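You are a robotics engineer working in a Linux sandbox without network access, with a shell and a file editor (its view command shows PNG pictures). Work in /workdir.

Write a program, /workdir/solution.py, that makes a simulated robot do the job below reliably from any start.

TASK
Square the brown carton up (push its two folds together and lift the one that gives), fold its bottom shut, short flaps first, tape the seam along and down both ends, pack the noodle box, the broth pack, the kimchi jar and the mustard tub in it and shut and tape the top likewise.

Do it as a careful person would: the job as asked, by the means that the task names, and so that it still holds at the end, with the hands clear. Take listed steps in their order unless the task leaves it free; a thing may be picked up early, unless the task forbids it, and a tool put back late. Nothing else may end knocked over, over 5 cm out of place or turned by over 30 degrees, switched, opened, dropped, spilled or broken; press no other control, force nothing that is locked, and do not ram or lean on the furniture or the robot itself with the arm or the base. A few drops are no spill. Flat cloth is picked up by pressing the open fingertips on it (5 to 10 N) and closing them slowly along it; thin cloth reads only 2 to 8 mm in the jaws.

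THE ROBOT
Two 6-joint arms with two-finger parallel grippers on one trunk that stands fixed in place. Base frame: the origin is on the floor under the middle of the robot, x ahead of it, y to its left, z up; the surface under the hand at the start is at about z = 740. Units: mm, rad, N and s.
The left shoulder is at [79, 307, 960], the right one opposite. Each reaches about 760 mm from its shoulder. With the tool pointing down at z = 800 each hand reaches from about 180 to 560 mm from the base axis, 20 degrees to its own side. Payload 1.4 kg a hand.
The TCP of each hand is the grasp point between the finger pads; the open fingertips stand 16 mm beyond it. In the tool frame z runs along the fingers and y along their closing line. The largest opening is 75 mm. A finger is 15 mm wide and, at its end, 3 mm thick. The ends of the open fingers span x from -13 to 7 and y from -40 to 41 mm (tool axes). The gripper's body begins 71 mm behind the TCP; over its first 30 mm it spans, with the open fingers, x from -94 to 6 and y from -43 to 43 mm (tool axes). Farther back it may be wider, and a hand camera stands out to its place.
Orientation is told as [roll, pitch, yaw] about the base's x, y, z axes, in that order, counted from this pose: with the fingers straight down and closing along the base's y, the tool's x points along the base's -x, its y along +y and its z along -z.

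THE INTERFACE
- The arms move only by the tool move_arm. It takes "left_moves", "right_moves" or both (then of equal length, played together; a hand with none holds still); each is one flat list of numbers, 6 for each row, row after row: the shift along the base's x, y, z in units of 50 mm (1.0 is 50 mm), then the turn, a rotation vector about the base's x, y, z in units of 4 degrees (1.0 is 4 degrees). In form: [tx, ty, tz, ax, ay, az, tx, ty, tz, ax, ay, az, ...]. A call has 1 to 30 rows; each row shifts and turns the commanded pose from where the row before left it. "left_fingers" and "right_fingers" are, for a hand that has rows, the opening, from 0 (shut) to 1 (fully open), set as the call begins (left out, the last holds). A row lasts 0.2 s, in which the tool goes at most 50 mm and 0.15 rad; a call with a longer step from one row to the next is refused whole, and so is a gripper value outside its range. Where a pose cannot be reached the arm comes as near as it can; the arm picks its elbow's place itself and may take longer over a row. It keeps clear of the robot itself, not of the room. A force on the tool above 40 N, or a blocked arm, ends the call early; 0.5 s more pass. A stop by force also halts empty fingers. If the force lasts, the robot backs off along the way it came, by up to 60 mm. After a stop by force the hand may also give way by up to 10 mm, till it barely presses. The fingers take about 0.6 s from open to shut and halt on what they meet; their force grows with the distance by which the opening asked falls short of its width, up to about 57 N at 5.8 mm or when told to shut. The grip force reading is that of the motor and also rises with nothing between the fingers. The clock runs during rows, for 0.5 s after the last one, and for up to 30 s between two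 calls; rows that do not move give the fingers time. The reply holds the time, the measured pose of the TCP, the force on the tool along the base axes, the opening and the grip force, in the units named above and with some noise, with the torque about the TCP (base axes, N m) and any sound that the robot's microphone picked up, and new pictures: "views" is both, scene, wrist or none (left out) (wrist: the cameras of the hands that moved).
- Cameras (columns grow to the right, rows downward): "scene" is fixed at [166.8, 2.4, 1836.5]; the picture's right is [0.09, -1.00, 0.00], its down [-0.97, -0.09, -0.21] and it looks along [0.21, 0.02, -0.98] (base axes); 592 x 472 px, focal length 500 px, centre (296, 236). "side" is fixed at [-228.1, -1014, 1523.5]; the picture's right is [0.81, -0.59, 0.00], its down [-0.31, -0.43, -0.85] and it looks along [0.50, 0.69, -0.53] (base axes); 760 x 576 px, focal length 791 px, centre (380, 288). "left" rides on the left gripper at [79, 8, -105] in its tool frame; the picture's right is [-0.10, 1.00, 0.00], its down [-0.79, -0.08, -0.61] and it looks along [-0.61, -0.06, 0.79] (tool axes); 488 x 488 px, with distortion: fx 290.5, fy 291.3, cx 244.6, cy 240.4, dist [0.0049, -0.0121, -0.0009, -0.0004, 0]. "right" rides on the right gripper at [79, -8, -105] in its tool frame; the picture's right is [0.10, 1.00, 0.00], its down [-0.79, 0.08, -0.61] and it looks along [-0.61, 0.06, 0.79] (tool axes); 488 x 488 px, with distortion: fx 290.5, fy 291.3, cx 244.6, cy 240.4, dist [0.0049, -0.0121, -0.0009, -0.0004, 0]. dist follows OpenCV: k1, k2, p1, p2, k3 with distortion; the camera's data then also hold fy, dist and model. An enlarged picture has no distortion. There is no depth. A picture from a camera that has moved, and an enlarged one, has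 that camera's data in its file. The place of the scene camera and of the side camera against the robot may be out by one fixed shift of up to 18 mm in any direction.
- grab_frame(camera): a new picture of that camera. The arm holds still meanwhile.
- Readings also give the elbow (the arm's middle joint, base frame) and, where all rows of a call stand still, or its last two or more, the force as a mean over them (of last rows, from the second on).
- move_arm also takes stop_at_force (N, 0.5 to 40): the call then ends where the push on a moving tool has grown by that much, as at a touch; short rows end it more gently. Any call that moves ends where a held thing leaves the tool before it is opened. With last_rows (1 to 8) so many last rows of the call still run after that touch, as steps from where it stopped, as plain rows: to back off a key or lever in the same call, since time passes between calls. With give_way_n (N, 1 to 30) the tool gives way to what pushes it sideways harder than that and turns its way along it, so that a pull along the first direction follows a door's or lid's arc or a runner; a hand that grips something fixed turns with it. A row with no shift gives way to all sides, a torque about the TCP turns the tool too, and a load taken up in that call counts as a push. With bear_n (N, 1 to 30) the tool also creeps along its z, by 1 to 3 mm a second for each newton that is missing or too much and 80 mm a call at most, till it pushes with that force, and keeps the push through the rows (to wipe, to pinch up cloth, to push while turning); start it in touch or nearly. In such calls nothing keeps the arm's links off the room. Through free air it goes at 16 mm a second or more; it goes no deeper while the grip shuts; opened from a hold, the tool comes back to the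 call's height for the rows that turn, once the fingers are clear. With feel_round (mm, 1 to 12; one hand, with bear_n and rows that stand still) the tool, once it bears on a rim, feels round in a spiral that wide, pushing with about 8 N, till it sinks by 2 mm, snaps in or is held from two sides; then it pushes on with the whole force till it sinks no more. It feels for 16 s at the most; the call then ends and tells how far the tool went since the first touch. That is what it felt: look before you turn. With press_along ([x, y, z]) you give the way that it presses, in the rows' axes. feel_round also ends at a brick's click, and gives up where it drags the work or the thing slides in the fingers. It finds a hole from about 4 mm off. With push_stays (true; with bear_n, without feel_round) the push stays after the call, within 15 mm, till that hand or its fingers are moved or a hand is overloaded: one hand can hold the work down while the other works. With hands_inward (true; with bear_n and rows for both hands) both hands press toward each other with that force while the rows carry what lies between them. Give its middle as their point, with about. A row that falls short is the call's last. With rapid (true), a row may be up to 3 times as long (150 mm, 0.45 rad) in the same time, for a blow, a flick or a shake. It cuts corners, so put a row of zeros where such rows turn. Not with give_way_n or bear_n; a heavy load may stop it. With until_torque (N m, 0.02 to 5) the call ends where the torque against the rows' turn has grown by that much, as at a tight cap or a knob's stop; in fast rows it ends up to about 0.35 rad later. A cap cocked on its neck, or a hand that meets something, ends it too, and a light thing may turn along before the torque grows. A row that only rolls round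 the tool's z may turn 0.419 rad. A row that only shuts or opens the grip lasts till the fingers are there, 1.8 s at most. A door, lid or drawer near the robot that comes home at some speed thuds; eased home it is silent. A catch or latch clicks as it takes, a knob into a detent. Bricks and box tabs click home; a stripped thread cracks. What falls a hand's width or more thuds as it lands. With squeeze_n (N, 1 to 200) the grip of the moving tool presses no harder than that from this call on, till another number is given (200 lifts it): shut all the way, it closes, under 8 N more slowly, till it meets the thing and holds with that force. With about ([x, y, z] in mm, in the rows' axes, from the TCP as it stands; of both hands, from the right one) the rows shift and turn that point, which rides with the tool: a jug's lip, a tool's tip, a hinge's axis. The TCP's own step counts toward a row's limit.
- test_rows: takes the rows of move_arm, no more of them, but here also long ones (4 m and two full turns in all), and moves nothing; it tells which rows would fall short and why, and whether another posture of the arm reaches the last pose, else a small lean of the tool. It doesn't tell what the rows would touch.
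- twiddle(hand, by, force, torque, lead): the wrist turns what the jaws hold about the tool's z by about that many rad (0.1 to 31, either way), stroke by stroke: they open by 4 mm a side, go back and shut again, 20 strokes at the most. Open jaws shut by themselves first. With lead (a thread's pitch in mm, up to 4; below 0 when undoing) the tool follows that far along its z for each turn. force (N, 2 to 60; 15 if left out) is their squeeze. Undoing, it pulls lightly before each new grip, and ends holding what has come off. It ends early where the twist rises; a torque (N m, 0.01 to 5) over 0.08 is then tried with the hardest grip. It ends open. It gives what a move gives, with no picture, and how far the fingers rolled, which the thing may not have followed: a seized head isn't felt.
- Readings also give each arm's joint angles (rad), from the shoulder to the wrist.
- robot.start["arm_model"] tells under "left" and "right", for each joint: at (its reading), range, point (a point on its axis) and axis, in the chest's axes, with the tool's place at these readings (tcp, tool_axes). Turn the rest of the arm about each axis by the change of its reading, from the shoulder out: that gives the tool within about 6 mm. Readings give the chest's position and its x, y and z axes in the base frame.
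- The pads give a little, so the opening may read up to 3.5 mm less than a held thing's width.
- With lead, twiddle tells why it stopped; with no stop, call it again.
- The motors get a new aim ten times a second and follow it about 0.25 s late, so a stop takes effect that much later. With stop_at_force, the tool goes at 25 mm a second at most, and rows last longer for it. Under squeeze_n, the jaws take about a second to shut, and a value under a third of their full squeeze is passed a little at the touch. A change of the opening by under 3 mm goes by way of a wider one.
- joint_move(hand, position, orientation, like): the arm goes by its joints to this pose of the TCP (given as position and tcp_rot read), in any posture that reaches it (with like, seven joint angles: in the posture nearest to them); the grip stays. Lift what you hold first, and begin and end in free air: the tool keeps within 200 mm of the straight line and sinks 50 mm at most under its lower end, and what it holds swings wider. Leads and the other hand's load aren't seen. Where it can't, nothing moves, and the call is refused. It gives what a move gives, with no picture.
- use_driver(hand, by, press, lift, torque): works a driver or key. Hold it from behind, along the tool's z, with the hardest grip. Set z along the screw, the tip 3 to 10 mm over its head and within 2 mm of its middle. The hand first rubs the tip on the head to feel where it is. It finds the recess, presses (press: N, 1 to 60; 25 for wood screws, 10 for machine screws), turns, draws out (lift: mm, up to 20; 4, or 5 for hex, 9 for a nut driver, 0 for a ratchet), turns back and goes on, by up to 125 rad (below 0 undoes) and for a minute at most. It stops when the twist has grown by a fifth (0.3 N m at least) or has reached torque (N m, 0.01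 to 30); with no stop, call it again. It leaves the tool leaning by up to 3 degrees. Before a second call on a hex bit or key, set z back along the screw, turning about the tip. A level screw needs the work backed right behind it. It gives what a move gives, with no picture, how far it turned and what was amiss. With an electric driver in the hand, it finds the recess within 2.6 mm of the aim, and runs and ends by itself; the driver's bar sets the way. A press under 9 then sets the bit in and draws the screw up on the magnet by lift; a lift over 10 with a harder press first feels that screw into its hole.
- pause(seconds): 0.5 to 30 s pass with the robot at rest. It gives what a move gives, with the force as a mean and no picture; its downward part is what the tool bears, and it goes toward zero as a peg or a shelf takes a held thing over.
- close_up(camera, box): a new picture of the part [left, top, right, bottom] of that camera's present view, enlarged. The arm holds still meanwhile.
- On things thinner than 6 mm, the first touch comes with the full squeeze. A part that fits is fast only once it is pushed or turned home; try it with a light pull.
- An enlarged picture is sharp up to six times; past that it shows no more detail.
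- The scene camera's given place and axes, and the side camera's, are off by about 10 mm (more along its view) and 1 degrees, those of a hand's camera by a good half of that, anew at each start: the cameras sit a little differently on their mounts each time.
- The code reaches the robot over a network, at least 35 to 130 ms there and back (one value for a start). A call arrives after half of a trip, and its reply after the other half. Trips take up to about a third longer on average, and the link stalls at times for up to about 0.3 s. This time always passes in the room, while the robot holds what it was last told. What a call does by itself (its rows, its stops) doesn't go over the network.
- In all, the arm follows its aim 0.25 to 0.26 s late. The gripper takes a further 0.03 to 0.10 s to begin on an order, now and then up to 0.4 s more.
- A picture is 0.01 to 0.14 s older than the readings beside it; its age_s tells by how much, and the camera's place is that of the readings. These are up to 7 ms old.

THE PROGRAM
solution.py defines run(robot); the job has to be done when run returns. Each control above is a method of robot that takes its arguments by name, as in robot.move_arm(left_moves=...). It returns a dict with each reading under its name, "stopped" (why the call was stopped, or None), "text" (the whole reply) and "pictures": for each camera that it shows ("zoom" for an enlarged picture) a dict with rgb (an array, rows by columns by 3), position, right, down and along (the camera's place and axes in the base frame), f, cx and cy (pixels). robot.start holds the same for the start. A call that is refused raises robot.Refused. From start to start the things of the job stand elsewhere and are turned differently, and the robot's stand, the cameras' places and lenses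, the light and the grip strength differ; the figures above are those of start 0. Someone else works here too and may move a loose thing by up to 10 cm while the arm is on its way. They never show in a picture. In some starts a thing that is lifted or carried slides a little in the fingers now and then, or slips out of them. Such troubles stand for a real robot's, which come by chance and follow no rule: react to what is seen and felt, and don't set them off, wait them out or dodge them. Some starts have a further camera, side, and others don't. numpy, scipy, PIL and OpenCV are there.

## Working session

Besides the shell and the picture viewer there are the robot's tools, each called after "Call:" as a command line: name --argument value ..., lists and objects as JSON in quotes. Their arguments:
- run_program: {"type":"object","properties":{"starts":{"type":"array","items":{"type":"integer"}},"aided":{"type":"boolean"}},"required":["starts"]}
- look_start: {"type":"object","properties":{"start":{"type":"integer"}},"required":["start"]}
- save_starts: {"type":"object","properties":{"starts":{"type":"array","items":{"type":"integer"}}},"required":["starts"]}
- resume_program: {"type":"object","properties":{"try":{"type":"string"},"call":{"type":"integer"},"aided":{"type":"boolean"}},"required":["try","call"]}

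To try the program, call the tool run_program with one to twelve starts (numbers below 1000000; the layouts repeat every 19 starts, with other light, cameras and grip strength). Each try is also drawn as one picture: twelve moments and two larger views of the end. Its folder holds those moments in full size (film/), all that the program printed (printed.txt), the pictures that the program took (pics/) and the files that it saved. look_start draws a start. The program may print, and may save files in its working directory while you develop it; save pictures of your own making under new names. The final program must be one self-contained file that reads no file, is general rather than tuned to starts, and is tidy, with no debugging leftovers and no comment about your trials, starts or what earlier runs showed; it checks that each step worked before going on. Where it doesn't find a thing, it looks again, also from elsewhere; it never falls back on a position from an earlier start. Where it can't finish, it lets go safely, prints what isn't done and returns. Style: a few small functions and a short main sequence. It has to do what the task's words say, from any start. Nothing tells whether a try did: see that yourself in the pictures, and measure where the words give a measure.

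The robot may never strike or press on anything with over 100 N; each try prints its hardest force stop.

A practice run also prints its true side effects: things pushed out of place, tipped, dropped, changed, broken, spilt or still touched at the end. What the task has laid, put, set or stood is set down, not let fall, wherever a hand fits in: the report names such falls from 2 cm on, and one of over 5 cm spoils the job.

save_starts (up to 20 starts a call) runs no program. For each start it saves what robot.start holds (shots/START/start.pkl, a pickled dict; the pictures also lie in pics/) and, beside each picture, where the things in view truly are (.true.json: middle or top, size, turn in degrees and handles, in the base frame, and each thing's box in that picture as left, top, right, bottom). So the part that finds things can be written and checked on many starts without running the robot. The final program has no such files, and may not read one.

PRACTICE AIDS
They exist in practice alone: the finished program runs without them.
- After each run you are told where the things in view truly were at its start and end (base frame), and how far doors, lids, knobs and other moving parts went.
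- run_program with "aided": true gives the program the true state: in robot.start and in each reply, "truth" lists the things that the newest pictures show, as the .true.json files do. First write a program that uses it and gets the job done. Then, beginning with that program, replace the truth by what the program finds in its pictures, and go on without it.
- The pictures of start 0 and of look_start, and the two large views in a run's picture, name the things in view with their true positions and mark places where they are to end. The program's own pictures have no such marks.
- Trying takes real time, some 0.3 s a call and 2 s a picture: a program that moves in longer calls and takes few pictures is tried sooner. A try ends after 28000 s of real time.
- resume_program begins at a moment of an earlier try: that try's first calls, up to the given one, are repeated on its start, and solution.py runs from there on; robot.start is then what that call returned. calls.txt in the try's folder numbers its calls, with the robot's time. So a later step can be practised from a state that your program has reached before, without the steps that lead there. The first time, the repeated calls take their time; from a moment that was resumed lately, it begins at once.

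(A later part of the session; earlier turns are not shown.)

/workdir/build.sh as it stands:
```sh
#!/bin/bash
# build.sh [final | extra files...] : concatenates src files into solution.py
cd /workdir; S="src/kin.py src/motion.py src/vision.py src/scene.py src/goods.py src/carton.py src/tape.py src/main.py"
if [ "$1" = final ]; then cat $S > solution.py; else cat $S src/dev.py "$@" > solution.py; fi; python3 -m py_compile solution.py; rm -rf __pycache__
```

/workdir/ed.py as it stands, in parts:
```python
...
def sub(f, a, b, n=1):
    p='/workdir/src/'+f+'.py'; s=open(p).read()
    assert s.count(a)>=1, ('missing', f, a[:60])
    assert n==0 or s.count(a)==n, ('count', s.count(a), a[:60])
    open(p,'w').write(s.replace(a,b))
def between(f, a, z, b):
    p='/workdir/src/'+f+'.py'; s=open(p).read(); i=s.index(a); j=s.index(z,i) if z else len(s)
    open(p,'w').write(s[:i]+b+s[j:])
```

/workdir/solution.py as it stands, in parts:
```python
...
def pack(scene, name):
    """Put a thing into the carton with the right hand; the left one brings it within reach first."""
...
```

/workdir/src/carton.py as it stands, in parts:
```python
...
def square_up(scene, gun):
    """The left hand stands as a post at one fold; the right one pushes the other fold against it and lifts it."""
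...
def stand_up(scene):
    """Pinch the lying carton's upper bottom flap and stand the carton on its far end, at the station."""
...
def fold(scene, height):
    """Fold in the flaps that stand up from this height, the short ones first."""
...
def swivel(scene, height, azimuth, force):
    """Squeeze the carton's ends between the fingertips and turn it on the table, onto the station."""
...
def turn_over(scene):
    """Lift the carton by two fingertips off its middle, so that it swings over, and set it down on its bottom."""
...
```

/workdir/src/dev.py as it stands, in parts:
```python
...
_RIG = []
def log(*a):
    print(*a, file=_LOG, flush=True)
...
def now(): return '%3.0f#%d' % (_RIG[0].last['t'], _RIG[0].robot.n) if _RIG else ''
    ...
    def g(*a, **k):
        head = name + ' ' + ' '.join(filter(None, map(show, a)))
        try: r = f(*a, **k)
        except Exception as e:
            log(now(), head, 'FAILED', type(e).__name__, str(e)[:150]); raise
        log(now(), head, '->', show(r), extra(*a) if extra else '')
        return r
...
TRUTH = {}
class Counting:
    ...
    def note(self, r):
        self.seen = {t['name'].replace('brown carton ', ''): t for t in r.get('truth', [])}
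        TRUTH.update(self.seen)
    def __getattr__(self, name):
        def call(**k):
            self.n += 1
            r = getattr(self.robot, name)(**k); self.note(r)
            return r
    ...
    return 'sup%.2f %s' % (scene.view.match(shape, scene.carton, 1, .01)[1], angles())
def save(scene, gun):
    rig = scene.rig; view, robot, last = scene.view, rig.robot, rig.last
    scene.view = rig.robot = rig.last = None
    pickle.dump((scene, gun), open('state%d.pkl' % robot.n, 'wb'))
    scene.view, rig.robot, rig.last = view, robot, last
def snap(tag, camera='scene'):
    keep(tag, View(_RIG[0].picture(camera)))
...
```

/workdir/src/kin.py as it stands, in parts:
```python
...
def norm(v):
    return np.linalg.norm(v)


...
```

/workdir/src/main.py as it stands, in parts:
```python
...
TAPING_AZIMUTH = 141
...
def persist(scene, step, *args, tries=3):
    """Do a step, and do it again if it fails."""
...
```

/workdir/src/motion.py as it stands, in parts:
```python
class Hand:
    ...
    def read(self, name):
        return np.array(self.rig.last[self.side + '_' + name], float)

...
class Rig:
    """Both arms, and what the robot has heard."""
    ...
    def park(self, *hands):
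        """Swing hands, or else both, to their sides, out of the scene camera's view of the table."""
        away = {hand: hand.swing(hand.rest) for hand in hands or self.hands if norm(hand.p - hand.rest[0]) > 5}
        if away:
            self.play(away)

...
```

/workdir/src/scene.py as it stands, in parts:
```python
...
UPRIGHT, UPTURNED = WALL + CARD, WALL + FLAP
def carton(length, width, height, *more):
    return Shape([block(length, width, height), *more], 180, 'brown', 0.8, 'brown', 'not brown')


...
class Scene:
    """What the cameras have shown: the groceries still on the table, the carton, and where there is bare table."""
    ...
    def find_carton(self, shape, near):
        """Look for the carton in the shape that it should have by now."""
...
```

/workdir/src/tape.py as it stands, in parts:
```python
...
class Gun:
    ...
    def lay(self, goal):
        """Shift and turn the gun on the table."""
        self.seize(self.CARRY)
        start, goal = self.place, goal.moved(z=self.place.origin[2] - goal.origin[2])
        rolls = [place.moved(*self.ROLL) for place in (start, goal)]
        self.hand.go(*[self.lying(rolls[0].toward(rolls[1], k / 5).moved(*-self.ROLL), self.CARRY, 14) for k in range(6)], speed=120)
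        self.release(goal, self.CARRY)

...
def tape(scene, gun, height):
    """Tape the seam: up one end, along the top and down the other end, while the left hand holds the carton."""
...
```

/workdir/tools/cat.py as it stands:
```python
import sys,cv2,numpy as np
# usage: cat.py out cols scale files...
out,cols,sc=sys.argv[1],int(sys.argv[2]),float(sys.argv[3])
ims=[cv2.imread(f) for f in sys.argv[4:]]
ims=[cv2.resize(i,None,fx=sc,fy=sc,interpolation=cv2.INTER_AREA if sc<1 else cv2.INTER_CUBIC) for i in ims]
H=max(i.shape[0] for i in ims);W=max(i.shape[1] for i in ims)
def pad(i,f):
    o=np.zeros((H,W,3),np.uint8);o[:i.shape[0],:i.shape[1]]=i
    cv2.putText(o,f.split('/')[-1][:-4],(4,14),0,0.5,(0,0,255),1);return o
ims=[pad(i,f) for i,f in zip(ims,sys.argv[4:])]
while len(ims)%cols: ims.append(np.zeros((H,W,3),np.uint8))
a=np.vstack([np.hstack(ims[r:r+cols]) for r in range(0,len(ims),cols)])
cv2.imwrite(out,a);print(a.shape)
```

```bash
cd /workdir && cat src/tape.py; ./mv.sh 6 . 14; cat mv.sh lg.sh pv.sh
```

```text
# ---------------------------------------------------------------- taping

class Gun:
    """The tape gun. Its frame starts in the handle, with its length toward the roller."""

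    ROLL, ROLLER, WEIGHT_AT, HALF_WIDTH = vec(130, 26, 0), vec(234, -35, 29), vec(118, 10, 29), 23
    CARRY = vec(25, 0, 27), DOWN
    WORK = vec(50, 0, 27), aim(vec(0.4, 0, -1), X)

    def __init__(self, scene):
        self.scene, self.hand = scene, scene.rig.right
        self.roller = self.WORK[1].T @ (self.ROLLER - self.WORK[0])
        self.place = self.home = self.search(Frame(scene.edge.at(150)[0], scene.carton.origin[1] - 300))
        self.hand.go(*self.hand.rise(960))

    def search(self, near):
        found = self.scene.search(self.hand, GUN, [near.moved(a, b) for b in (0, -120, 120) for a in (0, 120)])
        check(found, 'the tape gun is not in sight')
        return found

    def seize(self, grip):
        """Close in on the handle by the hand's camera and grip it."""
        hand, place = self.hand, self.place
        for above in (75, 75, 40):
            hand.go(*hand.route(place.world(grip[0]) + above * Z, place.axes @ grip[1], TABLE + 27 + above, TCP), jaws=OPENING)
            seen = self.scene.close_view(hand).find(GUN, place, 130, 20, 3) or self.search(place)
            moved, place = seen.distance(place), seen
        self.place = Frame(*place.origin[:2], place.azimuth)
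        check(moved < 15, 'the tape gun is not where it was')
        self.place.origin[2] = np.clip(place.origin[2], TABLE - 6, TABLE + 6)
        hand.go(self.lying(self.place, grip, 0), jaws=50, speed=80)
        hand.grip(0, rows=5, squeeze_n=200)
        check(17 < hand.width < 27, 'the fingers missed the tape gun')
        hand.holds, hand.weight, hand.centre = 'tape gun', 3.8, grip[1].T @ (self.WEIGHT_AT - grip[0])

    def lying(self, place, grip, lift):
        P = place.world(grip[0]) + lift * Z
        return self.hand.pose(P, self.hand.leaned(P, place.axes @ grip[1], TCP), point=TCP)

    def release(self, place, grip):
        hand = self.hand
        hand.go(self.lying(place, grip, 12), speed=120)
        hand.weight = 0
        hand.go(self.lying(place, grip, -1), speed=40)
        hand.grip(60)
        hand.holds, self.place = None, place
        hand.go(self.lying(place, grip, 100))

    def lay(self, goal):
        """Shift and turn the gun on the table."""
        self.seize(self.CARRY)
        start, goal = self.place, goal.moved(z=self.place.origin[2] - goal.origin[2])
        rolls = [place.moved(*self.ROLL) for place in (start, goal)]
        self.hand.go(*[self.lying(rolls[0].toward(rolls[1], k / 5).moved(*-self.ROLL), self.CARRY, 14) for k in range(6)], speed=120)
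        self.release(goal, self.CARRY)

    def ready_place(self):
        """Where the gun must lie for the wrist to grip it the other way round, as taping needs."""
        x, y, _ = self.home.world(self.ROLL) - SHOULDER['right']
        y = min(y + 30, self.scene.station.origin[1] - SHOULDER['right'][1] - 260)
        x = min(x, np.sqrt(480 ** 2 - y ** 2))
        return Frame(*SHOULDER['right'][:2] + (x, y), azimuth_of((x, y)) + 66).moved(*-self.ROLL)

    def standing(self, seam, tilt):
        """The tool's axes with the gun on a seam, its handle leaning ahead by a tilt."""
        length, side = -cos(tilt) * Z - sin(tilt) * seam.along, sin(tilt) * Z - cos(tilt) * seam.along
        return np.column_stack([length, side, np.cross(length, side)]) @ self.WORK[1]

    def waiting(self, seam):
        return self.hand.pose(vec(*seam.at(-60, 190)[:2], 1030), self.standing(seam, 25), point=self.roller)

    def take(self, seam):
        ready = self.ready_place()
        if self.place.distance(ready) > 40 or self.place.azimuth < ready.azimuth - 8:
            self.lay(ready)
        self.seize(self.WORK)
        lifted = self.lying(self.place, self.WORK, 150)
        self.hand.go(self.lying(self.place, self.WORK, 60), lifted, *self.hand.swing(self.waiting(seam), lifted), speed=150)

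    def put_down(self, seam):
        self.hand.go(self.waiting(seam))
        self.hand.go(*self.hand.swing(self.lying(self.place, self.WORK, 150)))
        self.release(self.place, self.WORK)
        self.hand.go(*self.hand.rise(930))


class Strip:
    """One strip of tape, laid by feel. Places are along the seam, across it and above it; tilts are the gun's."""

    def __init__(self, gun, seam):
        self.gun, self.hand, self.seam, self.drift = gun, gun.hand, seam, ZERO

    def where(self):
        return self.seam.local(self.hand.where(self.gun.roller))

    def aim(self, place, tilt, push=ZERO):
        return self.hand.pose(self.seam.world(place), self.gun.standing(self.seam, tilt), self.seam.axes @ push, self.gun.roller)

    def go(self, *steps, speed=70):
        self.hand.go(*[self.aim(vec(*place), tilt) for *place, tilt in steps], speed=speed)

    def feel(self, place, tilt, push, tries=6):
        R = self.gun.standing(self.seam, tilt)
        return self.seam.local(self.hand.bear(self.seam.world(place), R, self.seam.axes @ push, self.gun.roller, tries))

    def roll(self, steps, inward, force=6.5):
        """Roll through places on a face of the carton, pressing on it; gives how often tape was heard to unroll."""
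        def level(v):
            return v - (v @ inward) * inward

        start, heard = self.where(), len(self.hand.rig.heard)
        self.drift = level(self.drift)
        for *place, tilt in steps:
            place = self.where() + level(place - self.where())
            self.hand.go(self.aim(place - self.drift, tilt, force * inward), speed=60)
            self.drift = np.clip(self.drift + level(self.where() - place) / 2, -15, 15)
            check(abs((self.where() - start) @ inward) < 25, 'the tape gun ran off the carton')
        return self.hand.rig.heard[heard:].count('rip')

    def line_up(self):
        """Find the seam by touching the long wall twice with the end of the roller."""
        touches = []
        for along in (50, -70):
            self.go((along, 130, -18, 20), speed=200)
            touches.append(self.feel(vec(along, 118, -18), 20, -2.5 * Y))
            self.go((*touches[-1] + 15 * Y, 20))
        wall = Frame(*self.seam.world(np.mean(touches, 0))[:2], self.seam.azimuth + azimuth_of(touches[0] - touches[1]), self.seam.origin[2])
        self.seam = wall.moved(wall.local(self.seam.origin)[0], -Gun.HALF_WIDTH - OUTER_SHORT / 2)

    def up_first_end(self):
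        self.go((-160, 90, -10, 10), (-160, 0, -52, 10), speed=200)
        self.seam = self.seam.moved(self.feel(vec(-135, 0, -52), 10, 2.5 * X)[0] + 123.5)
        return self.roll([(0, 0, z, 10) for z in (-56, -46, -36, -26, -16, -7)], X)

    def onto_top(self):
        self.go((-126, 0, -5, 10), (-126, 0, 22, 14), (-106, 0, 24, 18))
        self.feel(vec(-106, 0, 15), 18, -3 * Z)

    def along_top(self, first, last):
        places = np.linspace(first, last, 2 + (last - first) // 15)
        return self.roll([(along, 0, 0, np.interp(along, (-20, 55), (18, 40))) for along in places], -Z)

    def down_last_end(self):
        self.seam = self.seam.moved(z=self.where()[2] - 9.5)
        self.go((108, 0, 22, 43), (140, 0, 22, 50), (140, 0, -22, 50))
        self.drift = self.where() - (140, 0, -22)
        self.feel(vec(122, 0, -22) - self.drift, 50, -1.5 * X, 4)
        return self.roll([(0, 0, -18, 50)], -X, 3.5) + self.roll([(0, 0, z, 50) for z in range(-16, -57, -8)], -X)

    def cut(self):
        """Tip the gun onto its blade and take it away; True where the tape was heard to snap."""
        heard = self.hand.rig.heard
        snaps = heard.count('snap')
        for tilt in (44, 36, 28, 20):
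            if heard.count('snap') == snaps:
                self.roll([(0, 0, -56, tilt)], -X, 4)
        self.go((*self.where() + 20 * X, 30))
        self.go((self.where()[0], 0, 70, 30), speed=150)
        return heard.count('snap') > snaps


def hold_both_flaps(hand, seam):
    """Press both long flaps shut, one with each finger."""
    R = aim(slant(-seam.along, 42), seam.along)
    hand.go(*hand.swing(hand.pose(seam.at(20, 0, 110), R)), jaws=OPENING)
    hand.go(*[hand.pose(seam.at(20, 0, z), R, -push * Z) for z, push in ((55, 0), (25, 5), (12, 10))], speed=60)
    hand.go(hand.pose(seam.at(20), R, -22 * Z), jaws=41, speed=25)
    check(abs(seam.local(hand.where())[2]) < 12, 'the long flaps would not shut')


def change_hold(hand, seam):
    """Take the hand off the seam and out of the gun's way; gives the aims that then hold the carton behind the gun."""
    R, P = aim(slant(-seam.along, 42), seam.along), seam.at(-35, -40)
    ways = (turn(Z, azimuth) @ X for azimuth in range(-95, -40, 5))
    Q = next((Q for Q in (aim(slant(way, 46), -way) for way in ways) if hand.reaches(P, Q)), R)
    hand.go(hand.pose(seam.at(20), R), hand.pose(seam.at(20, 0, 35), R), hand.pose(seam.at(0, -90, 40), Q), speed=120)
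    return [hand.pose(P + 25 * Z, Q), hand.pose(P + 2 * Z, Q), hand.pose(P, Q, -22 * Z)]


def tape(scene, gun, height):
    """Tape the seam: up one end, along the top and down the other end, while the left hand holds the carton."""
    left, strip = scene.rig.left, Strip(gun, scene.carton.moved(z=height))
    gun.take(strip.seam)
    hold_both_flaps(left, strip.seam)
    strip.line_up()
    check(strip.up_first_end() >= 2, 'the tape did not stick to the first end')
    strip.onto_top()
    laid = strip.along_top(-106, -73)
    hold = change_hold(left, strip.seam)
    laid += strip.along_top(-57, 55)
    left.go(*hold, speed=60)
    laid += strip.along_top(68, 106)
    check(laid >= 7, 'the tape did not stick along the seam')
    check(strip.down_last_end() >= 2, 'the tape did not stick to the last end')
    check(strip.cut(), 'the tape was not cut')
    left.go(*hold[::-1], speed=100)
    left.go(*left.rise(TABLE + height + 70))
    scene.rig.park(left)
    gun.put_down(strip.seam)
    scene.find_carton(carton(OUTER_LONG, OUTER_SHORT, height + CARD), scene.carton)
 62#30 shift r tip[ 413 -236  752] F[ 1 -0  1] w0 stopped in row 8 (right hand): the force on the tool changed by as much as was asked; the 
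 65#31 drag l tip[398  55 750] F[-0 -1  3] w0 | r tip[ 400 -196  752] F[1 1 4] w0 
 66#32 drag l tip[400  51 880] F[ 0 -1 -0] w0 | r tip[ 400 -197  880] F[-0 -1 -1] w0 
 70#33 look l tip[ 179  535 1006] F[0 1 0] w0 | r tip[ 178 -536 1006] F[ 0 -1  1] w0 
 75#35 square_up l tip[394 127 892] F[-1  1  1] w4 | r tip[ 399 -271  890] F[-0  0 -1] w0 
 76#36 square_up l tip[396 126 767] F[-1 -1 -0] w4 | r tip[ 398 -274  765] F[ 0 -0  0] w0 
 78#37 shift r tip[ 398 -272  746] F[ 0 -1  1] w0 stopped in row 8 (right hand): the force on the tool changed by as much as was asked; the 
 79#38 shift r tip[ 397 -273  765] F[-0  0 -1] w0 
 82#39 shift l tip[395 127 740] F[ 1 -1 -0] w4 stopped in row 11 (left hand): the force on the tool changed by as much as was asked; the 
 85#40 grip l tip[395 126 739] F[-6  7 15] w4 
 86#41 settle r tip[ 398 -272  755] F[-1 -0  1] w0 
 86#42 settle r tip[ 398 -272  755] F[-1 -0  0] w0 
 89#43 shift r tip[ 399 -251  753] F[ 1 -0  0] w0 stopped in row 11 (right hand): the force on the tool changed by as much as was asked; the
 91#44 square_up r tip[ 397 -235  762] F[  1 -18   0] w0 
#!/bin/bash
# mv.sh start pattern : moves of the newest run
cd /workdir; d=$(ls -d runs/*_start$1 | tail -1); grep -E "${2:-.}" $d/moves.txt | tail -${3:-40} | cut -c1-${W:-190}
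#!/bin/bash
# lg.sh start [lines] : log of the newest run of a start
cd /workdir; d=$(ls -d runs/*_start$1 | tail -1); echo "== $d"; tail -${2:-60} $d/log.txt | cut -c1-${W:-190}
#!/bin/bash
# pv.sh cols scale start:glob ... : montage of saved pictures of the newest runs
cd /workdir; c=$1; s=$2; shift 2; f=""; for a in "$@"; do d=$(ls -d runs/*_start${a%%:*} | tail -1); f="$f $(ls $d/${a#*:})"; done; python3 tools/cat.py view/a.png $c $s $f
```

```bash
cd /workdir && cat exp/sq.py | head -80; for s in 0 17; do ./mv.sh $s . 5; ./lg.sh $s 6; done; ls runs | tail -8
```

```text
LONG, SHORT, HIGH, FLAP, CARD = 220.0, 150.0, 112.0, 75.0, 3.5

def arc(side, deg):
    """Where the right fold is, from where it lay, with the carton opened by deg."""
    return SHORT * ((np.cos(2 * RAD) - np.cos(deg * RAD)) * side + (np.sin(deg * RAD) - np.sin(2 * RAD)) * Z)

def diagonal(side, deg):
    return unit((LONG + SHORT * np.cos(deg * RAD)) * side - SHORT * np.sin(deg * RAD) * Z)

def pry(rig, left_fold, side, RL, RR):
    L, R = rig.left, rig.right
    right_fold = left_fold - (LONG + SHORT) * side
    rig.play({L: [tip(left_fold + 10 * side + h * Z, RL) for h in (150, 22)], R: [tip(right_fold - 12 * side + h * Z, RR) for h in (150, 25)]}, {L: 4 / 75, R: 0})
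    R.touch(-45 * Z)
    floor = R.tip[2]
    R.leave(20 * Z)
    L.touch(-45 * Z)
    L.grip(None, rows=10, bear_n=15, push_stays=True)
    P = right_fold - 12 * side
    for height in (8.3, 9.5, 7.0):
        P[2] = floor + height
        R.go(tip(P, RR), speed=60); R.settle(P, RR)
        R.touch(45 * side, 3)
        P0 = R.tip
        R.go(tip(P0, RR, 22 * side), speed=40)
        a = R.tip @ side
        R.go(*[tip(P0 + arc(side, d), RR, 22 * diagonal(side, d)) for d in (4, 7, 12, 20)], speed=20)
        log('height', height, 'adv', R.tip @ side - a, P0, R.tip, R.force)
        if R.tip @ side - a > 5.5: return P0
        R.go(tip(P0, RR, 10 * side), tip(P0 - 10 * side, RR), speed=40)
        R.leave(15 * Z)
        P = P0 - 10 * side

def run(robot):
    rig = Rig(robot); L, R = rig.left, rig.right
    side = Y
    RL, RR = aim((0.3, -.38, -0.85), -X), aim((0.3, .38, -0.85), -X)
    P0 = pry(rig, vec(392, 75, TABLE), side, RL, RR)
    C = (392, -100, 800)
    zoom(rig, 'a20', C)
    R.go(*[tip(P0 + arc(side, d), RR, np.interp(d, (20, 40), (18, 7)) * diagonal(side, d)) for d in range(25, 71, 5)], speed=60)
    zoom(rig, 'a70', C)
    L.leave(20 * Z)
    zoom(rig, 'lift', C)
    s = -70 * side
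    rig.play({L: [(L.p + s, L.R)], R: [(R.p + s, R.R)]}, speed=60)
    P0 = P0 + s
    R.go(*[tip(P0 + arc(side, d), RR, 5 * diagonal(side, d) - np.interp(d, (70, 90), (0, 8)) * Z) for d in range(75, 91, 5)], speed=60)
    zoom(rig, 'a90', C)
    L.leave(25 * side + 40 * Z); L.shift(100 * side + 120 * Z)
    zoom(rig, 'gone', C)
    def over(d): return tip(P0 + arc(side, d), RR, -np.interp(d, (90, 140), (8, 4)) * Z + np.interp(d, (90, 140), (2.5, 0)) * side)
    R.go(*[over(d) for d in range(95, 136, 5)], speed=60)
    zoom(rig, 'a135', C)
    robot.pause(seconds=6)
    R.go(*[tip(P0 + arc(side, d), RR, -np.interp(d, (90, 135), (0, 5)) * Z) for d in range(130, 89, -5)], speed=60)
    zoom(rig, 'back', C)
    R.leave(40 * Z)
    zoom(rig, 'free', C)
114#51 grip l tip[407 -72 747] F[-5  8 15] w4 
115#52 settle r tip[ 408 -468  751] F[-1  0 -0] w0 
116#53 settle r tip[ 409 -469  748] F[-2  1  0] w0 
119#54 shift r tip[ 409 -448  748] F[-0  0 -0] w0 stopped in row 10 (right hand): the force on the tool changed by as much as was asked; the
122#55 square_up r tip[ 410 -430  756] F[  0 -17   1] w0 
== runs/063_start0
    check(norm(pressed - fold) < 15, 'the right hand slipped off the fold')
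    ~~~~~^^^^^^^^^^^^^^^^^^^^^^^^^^^^^^^^^^^^^^^^^^^^^^^^^^^^^^^^^^^^^^^^^^
  File "solution.py", line 25, in check
    raise Failed(complaint)
<run_path>.Failed: the right hand slipped off the fold

112#52 grip l tip[403  40 740] F[-4  7 14] w4 
113#53 settle r tip[ 405 -358  758] F[1 1 0] w0 
114#54 settle r tip[ 407 -358  755] F[-1  1  1] w0 
116#55 shift r tip[ 406 -340  754] F[ 0 -1 -0] w0 stopped in row 9 (right hand): the force on the tool changed by as much as was asked; the 
119#56 square_up r tip[ 406 -326  760] F[  0 -19   2] w0 
== runs/063_start17
    check(norm(pressed - fold) < 15, 'the right hand slipped off the fold')
    ~~~~~^^^^^^^^^^^^^^^^^^^^^^^^^^^^^^^^^^^^^^^^^^^^^^^^^^^^^^^^^^^^^^^^^^
  File "solution.py", line 25, in check
    raise Failed(complaint)
<run_path>.Failed: the right hand slipped off the fold

061_start12
061_start17
061_start8
062_start0
062_start6
063_start0
063_start17
063_start6
```

```bash
cd /workdir && python3 - <<'E'
from ed import *
sub('src/carton.py', "norm(pressed - fold) < 15", "norm(pressed - fold) < 32")
between('src/dev.py', "def save(scene, gun):", "def snap(", '''import os, glob, time
class _P(pickle.Pickler):
    def persistent_id(self, o):
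        if isinstance(o, type) and globals().get(o.__name__) is o and o.__module__ == __name__: return o.__name__
class _U(pickle.Unpickler):
    def persistent_load(self, name): return globals()[name]
def _key(r): return np.r_[r['t'], r['left_position'], r['right_position']]
def save(scene, gun, k):
    rig = scene.rig; view, robot, last = scene.view, rig.robot, rig.last
    robot.pause(seconds=0.5); last = rig.last = robot.latest
    scene.view = rig.robot = rig.last = None
    name = '/workdir/states/%s_%d' % (os.path.basename(os.getcwd()), robot.n)
    with open(name + '.pkl', 'wb') as f: _P(f).dump((scene, gun, k, robot.n, TRUTH))
    np.save(name + '.npy', _key(last))
    scene.view, rig.robot, rig.last = view, robot, last
    log(now(), '======== SAVED step', k)
def load(robot):
    names = sorted(glob.glob('/workdir/states/*.npy'), reverse=True)
    name = min(names, key=lambda n: round(norm((np.load(n) - _key(robot.start)) * (3, 1, 1, 1, 1, 1, 1))))
    scene, gun, k, n, truth = _U(open(name[:-3] + 'pkl', 'rb')).load()
    TRUTH.update(truth)
    scene.rig.robot, scene.rig.last = Counting(robot, n), robot.start
    _RIG[:] = [scene.rig]
    log('resumed', name, k, norm(np.load(name) - _key(robot.start)))
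    return scene, gun, k
def stepper(steps, upto=99):
    def run(robot):
        t0 = time.time()
        try:
            if robot.start['t'] > 1: scene, gun, k = load(robot)
            else:
                scene = Scene(Rig(robot)); gun = persist(scene, survey); k = 0; save(scene, gun, 0)
            for k in range(k, min(upto, len(steps))):
                steps[k](scene, gun); save(scene, gun, k + 1)
        except Exception:
            log(''.join(traceback.format_exc().splitlines(True)[-9:])[-600:])
            try: snap('fail')
            except Exception: pass
        log('real time %.0f' % (time.time() - t0))
    return run
''')
sub('src/dev.py', "r = getattr(self.robot, name)(**k); self.note(r)", "r = self.latest = getattr(self.robot, name)(**k); self.note(r)")
E
mkdir -p states
cat > exp/steps.py <<'E'
STEPS = [
    lambda s, g: square_up(s, g.home),                      # 0
    lambda s, g: stand_up(s),                               # 1
    lambda s, g: fold(s, UPTURNED),                         # 2
    lambda s, g: swivel(s, UPTURNED, TAPING_AZIMUTH, 4),    # 3
    lambda s, g: tape(s, g, UPTURNED),                      # 4
    lambda s, g: swivel(s, UPTURNED, 92, 4),                # 5
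    lambda s, g: turn_over(s),                              # 6
    lambda s, g: pack(s, 'noodle box'),                     # 7
    lambda s, g: pack(s, 'broth pack'),                     # 8
    lambda s, g: pack(s, 'kimchi jar'),                     # 9
    lambda s, g: pack(s, 'mustard tub'),                    # 10
    lambda s, g: (s.find_carton(s.shape, s.carton), fold(s, UPRIGHT)),   # 11
    lambda s, g: swivel(s, UPRIGHT, TAPING_AZIMUTH, 8),     # 12
    lambda s, g: tape(s, g, UPRIGHT),                       # 13
    lambda s, g: (g.lay(g.home), s.rig.park()),             # 14
]
run = stepper(STEPS)
E
./build.sh exp/steps.py; cat ed.py
```

```text
import sys
def sub(f, a, b, n=1):
    p='/workdir/src/'+f+'.py'; s=open(p).read()
    assert s.count(a)>=1, ('missing', f, a[:60])
    assert n==0 or s.count(a)==n, ('count', s.count(a), a[:60])
    open(p,'w').write(s.replace(a,b))
def between(f, a, z, b):
    p='/workdir/src/'+f+'.py'; s=open(p).read(); i=s.index(a); j=s.index(z,i) if z else len(s)
    open(p,'w').write(s[:i]+b+s[j:])Traceback (most recent call last):
  File "<stdin>", line 2, in <module>
  File "/workdir/ed.py", line 3, in sub
    p='/workdir/src/'+f+'.py'; s=open(p).read()
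                                 ~~~~^^^
FileNotFoundError: [Errno 2] No such file or directory: '/workdir/src/src/carton.py.py'
```

Call:
run_program --starts '[6,0,17]' --aided true

```text
start 6: the program crashed; ended at 0 s after 0 calls; force stops 0; side effects: none; picture: runs/064_start6/film.png
truly, at the start (base frame, mm): brown carton middle [396.0, -35.0, 742.0], turned -90.0 degrees; noodle box middle [411.0, 259.0, 757.0], turned -8.0 degrees; brown carton inside top [346.0, -35.0, 818.0], turned -90.0 degrees; broth pack middle [429.0, 158.0, 772.0], turned -113.0 degrees; kimchi jar middle [604.0, 205.0, 770.0], turned -64.0 degrees; mustard tub middle [568.0, 332.0, 760.0], turned -113.0 degrees; brown carton front bottom flap middle [302.0, -35.0, 742.0], turned to 0.0 degrees (shut 90.0, open 0.0); brown carton left bottom flap middle [306.0, 0.0, 748.0], turned to 0.0 degrees (shut 90.0, open 0.0); brown carton back bottom flap middle [301.0, -185.0, 751.0], turned to 0.0 degrees (shut 90.0, open 0.0); brown carton left wall middle [396.0, 0.0, 748.0], turned to 2.0 degrees (shut 90.0, open 0.0); brown carton right bottom flap middle [305.0, -220.0, 744.0], turned to -0.0 degrees (shut 90.0, open 0.0); brown carton back wall middle [395.0, -185.0, 751.0], turned to 178.0 degrees (shut 90.0, open 0.0); splash pan middle [375.0, 410.0, 749.0], turned -78.0 degrees; brown carton right wall middle [395.0, -221.0, 744.0], turned to 2.0 degrees (shut 90.0, open 0.0); brown carton left top flap middle [486.0, -1.0, 748.0], turned to 0.0 degrees (shut 90.0, open 0.0); brown carton front top flap middle [490.0, -36.0, 742.0], turned to 0.0 degrees (shut 90.0, open 0.0)
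truly, at the end (base frame, mm): brown carton middle [396.0, -35.0, 742.0], turned -90.0 degrees; noodle box middle [411.0, 259.0, 757.0], turned -8.0 degrees; brown carton inside top [346.0, -35.0, 818.0], turned -90.0 degrees; broth pack middle [429.0, 158.0, 772.0], turned -113.0 degrees; kimchi jar middle [604.0, 205.0, 770.0], turned -64.0 degrees; mustard tub middle [568.0, 332.0, 760.0], turned -113.0 degrees; brown carton front bottom flap middle [302.0, -35.0, 742.0], turned to 0.0 degrees (shut 90.0, open 0.0); brown carton left bottom flap middle [306.0, 0.0, 748.0], turned to 0.0 degrees (shut 90.0, open 0.0); brown carton back bottom flap middle [301.0, -185.0, 751.0], turned to 0.0 degrees (shut 90.0, open 0.0); brown carton left wall middle [396.0, 0.0, 748.0], turned to 2.0 degrees (shut 90.0, open 0.0); brown carton right bottom flap middle [305.0, -220.0, 744.0], turned to -0.0 degrees (shut 90.0, open 0.0); brown carton back wall middle [395.0, -185.0, 751.0], turned to 178.0 degrees (shut 90.0, open 0.0); splash pan middle [375.0, 410.0, 749.0], turned -78.0 degrees; brown carton right wall middle [395.0, -221.0, 744.0], turned to 2.0 degrees (shut 90.0, open 0.0); brown carton left top flap middle [486.0, -1.0, 748.0], turned to 0.0 degrees (shut 90.0, open 0.0); brown carton front top flap middle [490.0, -36.0, 742.0], turned to 0.0 degrees (shut 90.0, open 0.0)
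truly, parts that move: brown carton front bottom flap turns from 90 (shut) to 0 (open) degrees: 0 at the start, 0 to 0 on the way, 0 at the end; brown carton left bottom flap turns from 90 (shut) to 0 (open) degrees: 0 at the start, 0 to 0 on the way, 0 at the end; brown carton back bottom flap turns from 90 (shut) to 0 (open) degrees: 0 at the start, 0 to 0 on the way, 0 at the end; brown carton left wall turns from 90 (shut) to 0 (open) degrees: 2 at the start, 2 to 2 on the way, 2 at the end; brown carton right bottom flap turns from 90 (shut) to 0 (open) degrees: -0 at the start, -0 to -0 on the way, -0 at the end; brown carton back wall turns from 90 (shut) to 0 (open) degrees: 178 at the start, 178 to 178 on the way, 178 at the end; brown carton right wall turns from 90 (shut) to 0 (open) degrees: 2 at the start, 2 to 2 on the way, 2 at the end; brown carton left top flap turns from 90 (shut) to 0 (open) degrees: 0 at the start, 0 to 0 on the way, 0 at the end
Traceback (most recent call last):
  File "solution.py", line 1421, in <module>
    run = stepper(STEPS)
          ^^^^^^^
NameError: name 'stepper' is not defined

start 0: the program crashed; ended at 0 s after 0 calls; force stops 0; side effects: none; picture: runs/064_start0/film.png
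truly, at the start (base frame, mm): noodle box middle [392.0, 62.0, 757.0], turned -1.0 degrees; brown carton inside top [400.0, -180.0, 818.0], turned -107.0 degrees; broth pack middle [307.0, -72.0, 772.0], turned 24.0 degrees; kimchi jar middle [460.0, -22.0, 770.0], turned -100.0 degrees; mustard tub middle [569.0, -18.0, 760.0], turned 170.0 degrees; brown carton back bottom flap middle [314.0, -310.0, 751.0], turned to 0.0 degrees (shut 90.0, open 0.0); brown carton back wall middle [403.0, -338.0, 751.0], turned to 178.0 degrees (shut 90.0, open 0.0); tie ring middle [358.0, 385.0, 746.0], turned -45.0 degrees; brown carton right bottom flap middle [307.0, -345.0, 744.0], turned to -0.0 degrees (shut 90.0, open 0.0); brown carton right wall middle [393.0, -372.0, 744.0], turned to 2.0 degrees (shut 90.0, open 0.0); brown carton front bottom flap middle [358.0, -167.0, 742.0], turned to 0.0 degrees (shut 90.0, open 0.0); brown carton back top flap middle [493.0, -366.0, 751.0], turned to 0.0 degrees (shut 90.0, open 0.0); brown carton left bottom flap middle [372.0, -135.0, 748.0], turned to 0.0 degrees (shut 90.0, open 0.0); brown carton left wall middle [458.0, -162.0, 748.0], turned to 2.0 degrees (shut 90.0, open 0.0); brown carton right top flap middle [479.0, -398.0, 744.0], turned to -0.0 degrees (shut 90.0, open 0.0); brown carton front top flap middle [537.0, -223.0, 742.0], turned to 0.0 degrees (shut 90.0, open 0.0)
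truly, at the end (base frame, mm): noodle box middle [392.0, 62.0, 757.0], turned -1.0 degrees; brown carton inside top [400.0, -180.0, 818.0], turned -107.0 degrees; broth pack middle [307.0, -72.0, 772.0], turned 24.0 degrees; kimchi jar middle [460.0, -22.0, 770.0], turned -100.0 degrees; mustard tub middle [569.0, -18.0, 760.0], turned 170.0 degrees; brown carton back bottom flap middle [314.0, -310.0, 751.0], turned to 0.0 degrees (shut 90.0, open 0.0); brown carton back wall middle [403.0, -338.0, 751.0], turned to 178.0 degrees (shut 90.0, open 0.0); tie ring middle [358.0, 385.0, 746.0], turned -45.0 degrees; brown carton right bottom flap middle [307.0, -345.0, 744.0], turned to -0.0 degrees (shut 90.0, open 0.0); brown carton right wall middle [393.0, -372.0, 744.0], turned to 2.0 degrees (shut 90.0, open 0.0); brown carton front bottom flap middle [358.0, -167.0, 742.0], turned to 0.0 degrees (shut 90.0, open 0.0); brown carton back top flap middle [493.0, -366.0, 751.0], turned to 0.0 degrees (shut 90.0, open 0.0); brown carton left bottom flap middle [372.0, -135.0, 748.0], turned to 0.0 degrees (shut 90.0, open 0.0); brown carton left wall middle [458.0, -162.0, 748.0], turned to 2.0 degrees (shut 90.0, open 0.0); brown carton right top flap middle [479.0, -398.0, 744.0], turned to -0.0 degrees (shut 90.0, open 0.0); brown carton front top flap middle [537.0, -223.0, 742.0], turned to 0.0 degrees (shut 90.0, open 0.0)
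truly, parts that move: brown carton back bottom flap turns from 90 (shut) to 0 (open) degrees: 0 at the start, 0 to 0 on the way, 0 at the end; brown carton back wall turns from 90 (shut) to 0 (open) degrees: 178 at the start, 178 to 178 on the way, 178 at the end; brown carton right bottom flap turns from 90 (shut) to 0 (open) degrees: -0 at the start, -0 to -0 on the way, -0 at the end; brown carton right wall turns from 90 (shut) to 0 (open) degrees: 2 at the start, 2 to 2 on the way, 2 at the end; brown carton front bottom flap turns from 90 (shut) to 0 (open) degrees: 0 at the start, 0 to 0 on the way, 0 at the end; brown carton back top flap turns from 90 (shut) to 0 (open) degrees: 0 at the start, 0 to 0 on the way, 0 at the end; brown carton left bottom flap turns from 90 (shut) to 0 (open) degrees: 0 at the start, 0 to 0 on the way, 0 at the end; brown carton left wall turns from 90 (shut) to 0 (open) degrees: 2 at the start, 2 to 2 on the way, 2 at the end
Traceback (most recent call last):
  File "solution.py", line 1421, in <module>
    run = stepper(STEPS)
          ^^^^^^^
NameError: name 'stepper' is not defined

start 17: the program crashed; ended at 0 s after 0 calls; force stops 0; side effects: none; picture: runs/064_start17/film.png
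truly, at the start (base frame, mm): brown carton middle [261.0, -154.0, 742.0], turned -74.0 degrees; noodle box middle [337.0, 89.0, 757.0], turned 82.0 degrees; brown carton inside top [213.0, -168.0, 818.0], turned -74.0 degrees; broth pack middle [252.0, 158.0, 772.0], turned -115.0 degrees; kimchi jar middle [449.0, 85.0, 770.0], turned -114.0 degrees; mustard tub middle [420.0, 224.0, 760.0], turned 29.0 degrees; brown carton back wall middle [302.0, -298.0, 751.0], turned to 178.0 degrees (shut 90.0, open 0.0); brown carton back top flap middle [392.0, -272.0, 751.0], turned to 0.0 degrees (shut 90.0, open 0.0); brown carton front top flap middle [351.0, -128.0, 742.0], turned to 0.0 degrees (shut 90.0, open 0.0); brown carton left wall middle [251.0, -120.0, 748.0], turned to 2.0 degrees (shut 90.0, open 0.0); brown carton left top flap middle [337.0, -96.0, 748.0], turned to 0.0 degrees (shut 90.0, open 0.0); brown carton back bottom flap middle [212.0, -324.0, 751.0], turned to 0.0 degrees (shut 90.0, open 0.0); brown carton front bottom flap middle [171.0, -180.0, 742.0], turned to 0.0 degrees (shut 90.0, open 0.0); brown carton left bottom flap middle [165.0, -145.0, 748.0], turned to 0.0 degrees (shut 90.0, open 0.0); red tape gun middle [366.0, -462.0, 769.0], turned -1.0 degrees; splash pan middle [275.0, 310.0, 749.0], turned -78.0 degrees
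truly, at the end (base frame, mm): brown carton middle [261.0, -154.0, 742.0], turned -74.0 degrees; noodle box middle [337.0, 89.0, 757.0], turned 82.0 degrees; brown carton inside top [213.0, -168.0, 818.0], turned -74.0 degrees; broth pack middle [252.0, 158.0, 772.0], turned -115.0 degrees; kimchi jar middle [449.0, 85.0, 770.0], turned -114.0 degrees; mustard tub middle [420.0, 224.0, 760.0], turned 29.0 degrees; brown carton back wall middle [302.0, -298.0, 751.0], turned to 178.0 degrees (shut 90.0, open 0.0); brown carton back top flap middle [392.0, -272.0, 751.0], turned to 0.0 degrees (shut 90.0, open 0.0); brown carton front top flap middle [351.0, -128.0, 742.0], turned to 0.0 degrees (shut 90.0, open 0.0); brown carton left wall middle [251.0, -120.0, 748.0], turned to 2.0 degrees (shut 90.0, open 0.0); brown carton left top flap middle [337.0, -96.0, 748.0], turned to 0.0 degrees (shut 90.0, open 0.0); brown carton back bottom flap middle [212.0, -324.0, 751.0], turned to 0.0 degrees (shut 90.0, open 0.0); brown carton front bottom flap middle [171.0, -180.0, 742.0], turned to 0.0 degrees (shut 90.0, open 0.0); brown carton left bottom flap middle [165.0, -145.0, 748.0], turned to 0.0 degrees (shut 90.0, open 0.0); red tape gun middle [366.0, -462.0, 769.0], turned -1.0 degrees; splash pan middle [275.0, 310.0, 749.0], turned -78.0 degrees
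truly, parts that move: brown carton back wall turns from 90 (shut) to 0 (open) degrees: 178 at the start, 178 to 178 on the way, 178 at the end; brown carton back top flap turns from 90 (shut) to 0 (open) degrees: 0 at the start, 0 to 0 on the way, 0 at the end; brown carton front top flap turns from 90 (shut) to 0 (open) degrees: 0 at the start, 0 to 0 on the way, 0 at the end; brown carton left wall turns from 90 (shut) to 0 (open) degrees: 2 at the start, 2 to 2 on the way, 2 at the end; brown carton left top flap turns from 90 (shut) to 0 (open) degrees: 0 at the start, 0 to 0 on the way, 0 at the end; brown carton back bottom flap turns from 90 (shut) to 0 (open) degrees: 0 at the start, 0 to 0 on the way, 0 at the end; brown carton front bottom flap turns from 90 (shut) to 0 (open) degrees: 0 at the start, 0 to 0 on the way, 0 at the end; brown carton left bottom flap turns from 90 (shut) to 0 (open) degrees: 0 at the start, 0 to 0 on the way, 0 at the end
Traceback (most recent call last):
  File "solution.py", line 1421, in <module>
    run = stepper(STEPS)
          ^^^^^^^
NameError: name 'stepper' is not defined
```

```bash
cd /workdir && python3 - <<'E'
from ed import *
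sub('carton', "norm(pressed - fold) < 15", "norm(pressed - fold) < 32")
between('dev', "def save(scene, gun):", "def snap(", '''import os, glob, time
class _P(pickle.Pickler):
    def persistent_id(self, o):
        if isinstance(o, type) and globals().get(o.__name__) is o and o.__module__ == __name__: return o.__name__
class _U(pickle.Unpickler):
    def persistent_load(self, name): return globals()[name]
def _key(r): return np.r_[r['t'], r['left_position'], r['right_position']]
def save(scene, gun, k):
    rig = scene.rig; view, robot, last = scene.view, rig.robot, rig.last
    robot.pause(seconds=0.5); last = rig.last = robot.latest
    scene.view = rig.robot = rig.last = None
    name = '/workdir/states/%s_%d' % (os.path.basename(os.getcwd()), robot.n)
    with open(name + '.pkl', 'wb') as f: _P(f).dump((scene, gun, k, robot.n, TRUTH))
    np.save(name + '.npy', _key(last))
    scene.view, rig.robot, rig.last = view, robot, last
    log(now(), '======== SAVED step', k)
def load(robot):
    names = sorted(glob.glob('/workdir/states/*.npy'), reverse=True)
    name = min(names, key=lambda n: round(norm((np.load(n) - _key(robot.start)) * (3, 1, 1, 1, 1, 1, 1))))
    scene, gun, k, n, truth = _U(open(name[:-3] + 'pkl', 'rb')).load()
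    TRUTH.update(truth)
    scene.rig.robot, scene.rig.last = Counting(robot, n), robot.start
    _RIG[:] = [scene.rig]
    log('resumed', name, k, norm(np.load(name) - _key(robot.start)))
    return scene, gun, k
def stepper(steps, upto=99):
    def run(robot):
        t0 = time.time()
        try:
            if robot.start['t'] > 1: scene, gun, k = load(robot)
            else:
                scene = Scene(Rig(robot)); gun = persist(scene, survey); k = 0; save(scene, gun, 0)
            for k in range(k, min(upto, len(steps))):
                steps[k](scene, gun); save(scene, gun, k + 1)
        except Exception:
            log(''.join(traceback.format_exc().splitlines(True)[-9:])[-600:])
            try: snap('fail')
            except Exception: pass
        log('real time %.0f' % (time.time() - t0))
    return run
''')
sub('dev', "r = getattr(self.robot, name)(**k); self.note(r)", "r = self.latest = getattr(self.robot, name)(**k); self.note(r)")
E
cat > build.sh <<'E'
#!/bin/bash
# build.sh [final | extra files...] : concatenates src files into solution.py
cd /workdir; S="src/kin.py src/motion.py src/vision.py src/scene.py src/goods.py src/carton.py src/tape.py src/main.py"
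if [ "$1" = final ]; then cat $S > solution.py; else cat $S src/dev.py "$@" > solution.py; fi
mkdir -p /tmp/chk; cd /tmp/chk; python3 -c "import runpy; assert runpy.run_path('/workdir/solution.py')['run']" && python3 /workdir/tools/names.py && echo built
E
cat > tools/names.py <<'E'
# reports global names that solution.py uses but never defines
import runpy, dis, builtins, types
g = runpy.run_path('/workdir/solution.py')
def walk(c):
    for i in dis.get_instructions(c):
        if i.opname in ('LOAD_GLOBAL',) and i.argval not in g and not hasattr(builtins, i.argval): print('UNDEFINED', i.argval, 'in', c.co_name); globals()['bad'] = 1
    for k in c.co_consts:
        if isinstance(k, types.CodeType): walk(k)
walk(compile(open('/workdir/solution.py').read(), 's', 'exec'))
raise SystemExit(globals().get('bad', 0))
E
./build.sh exp/steps.py
```

```text
built
```

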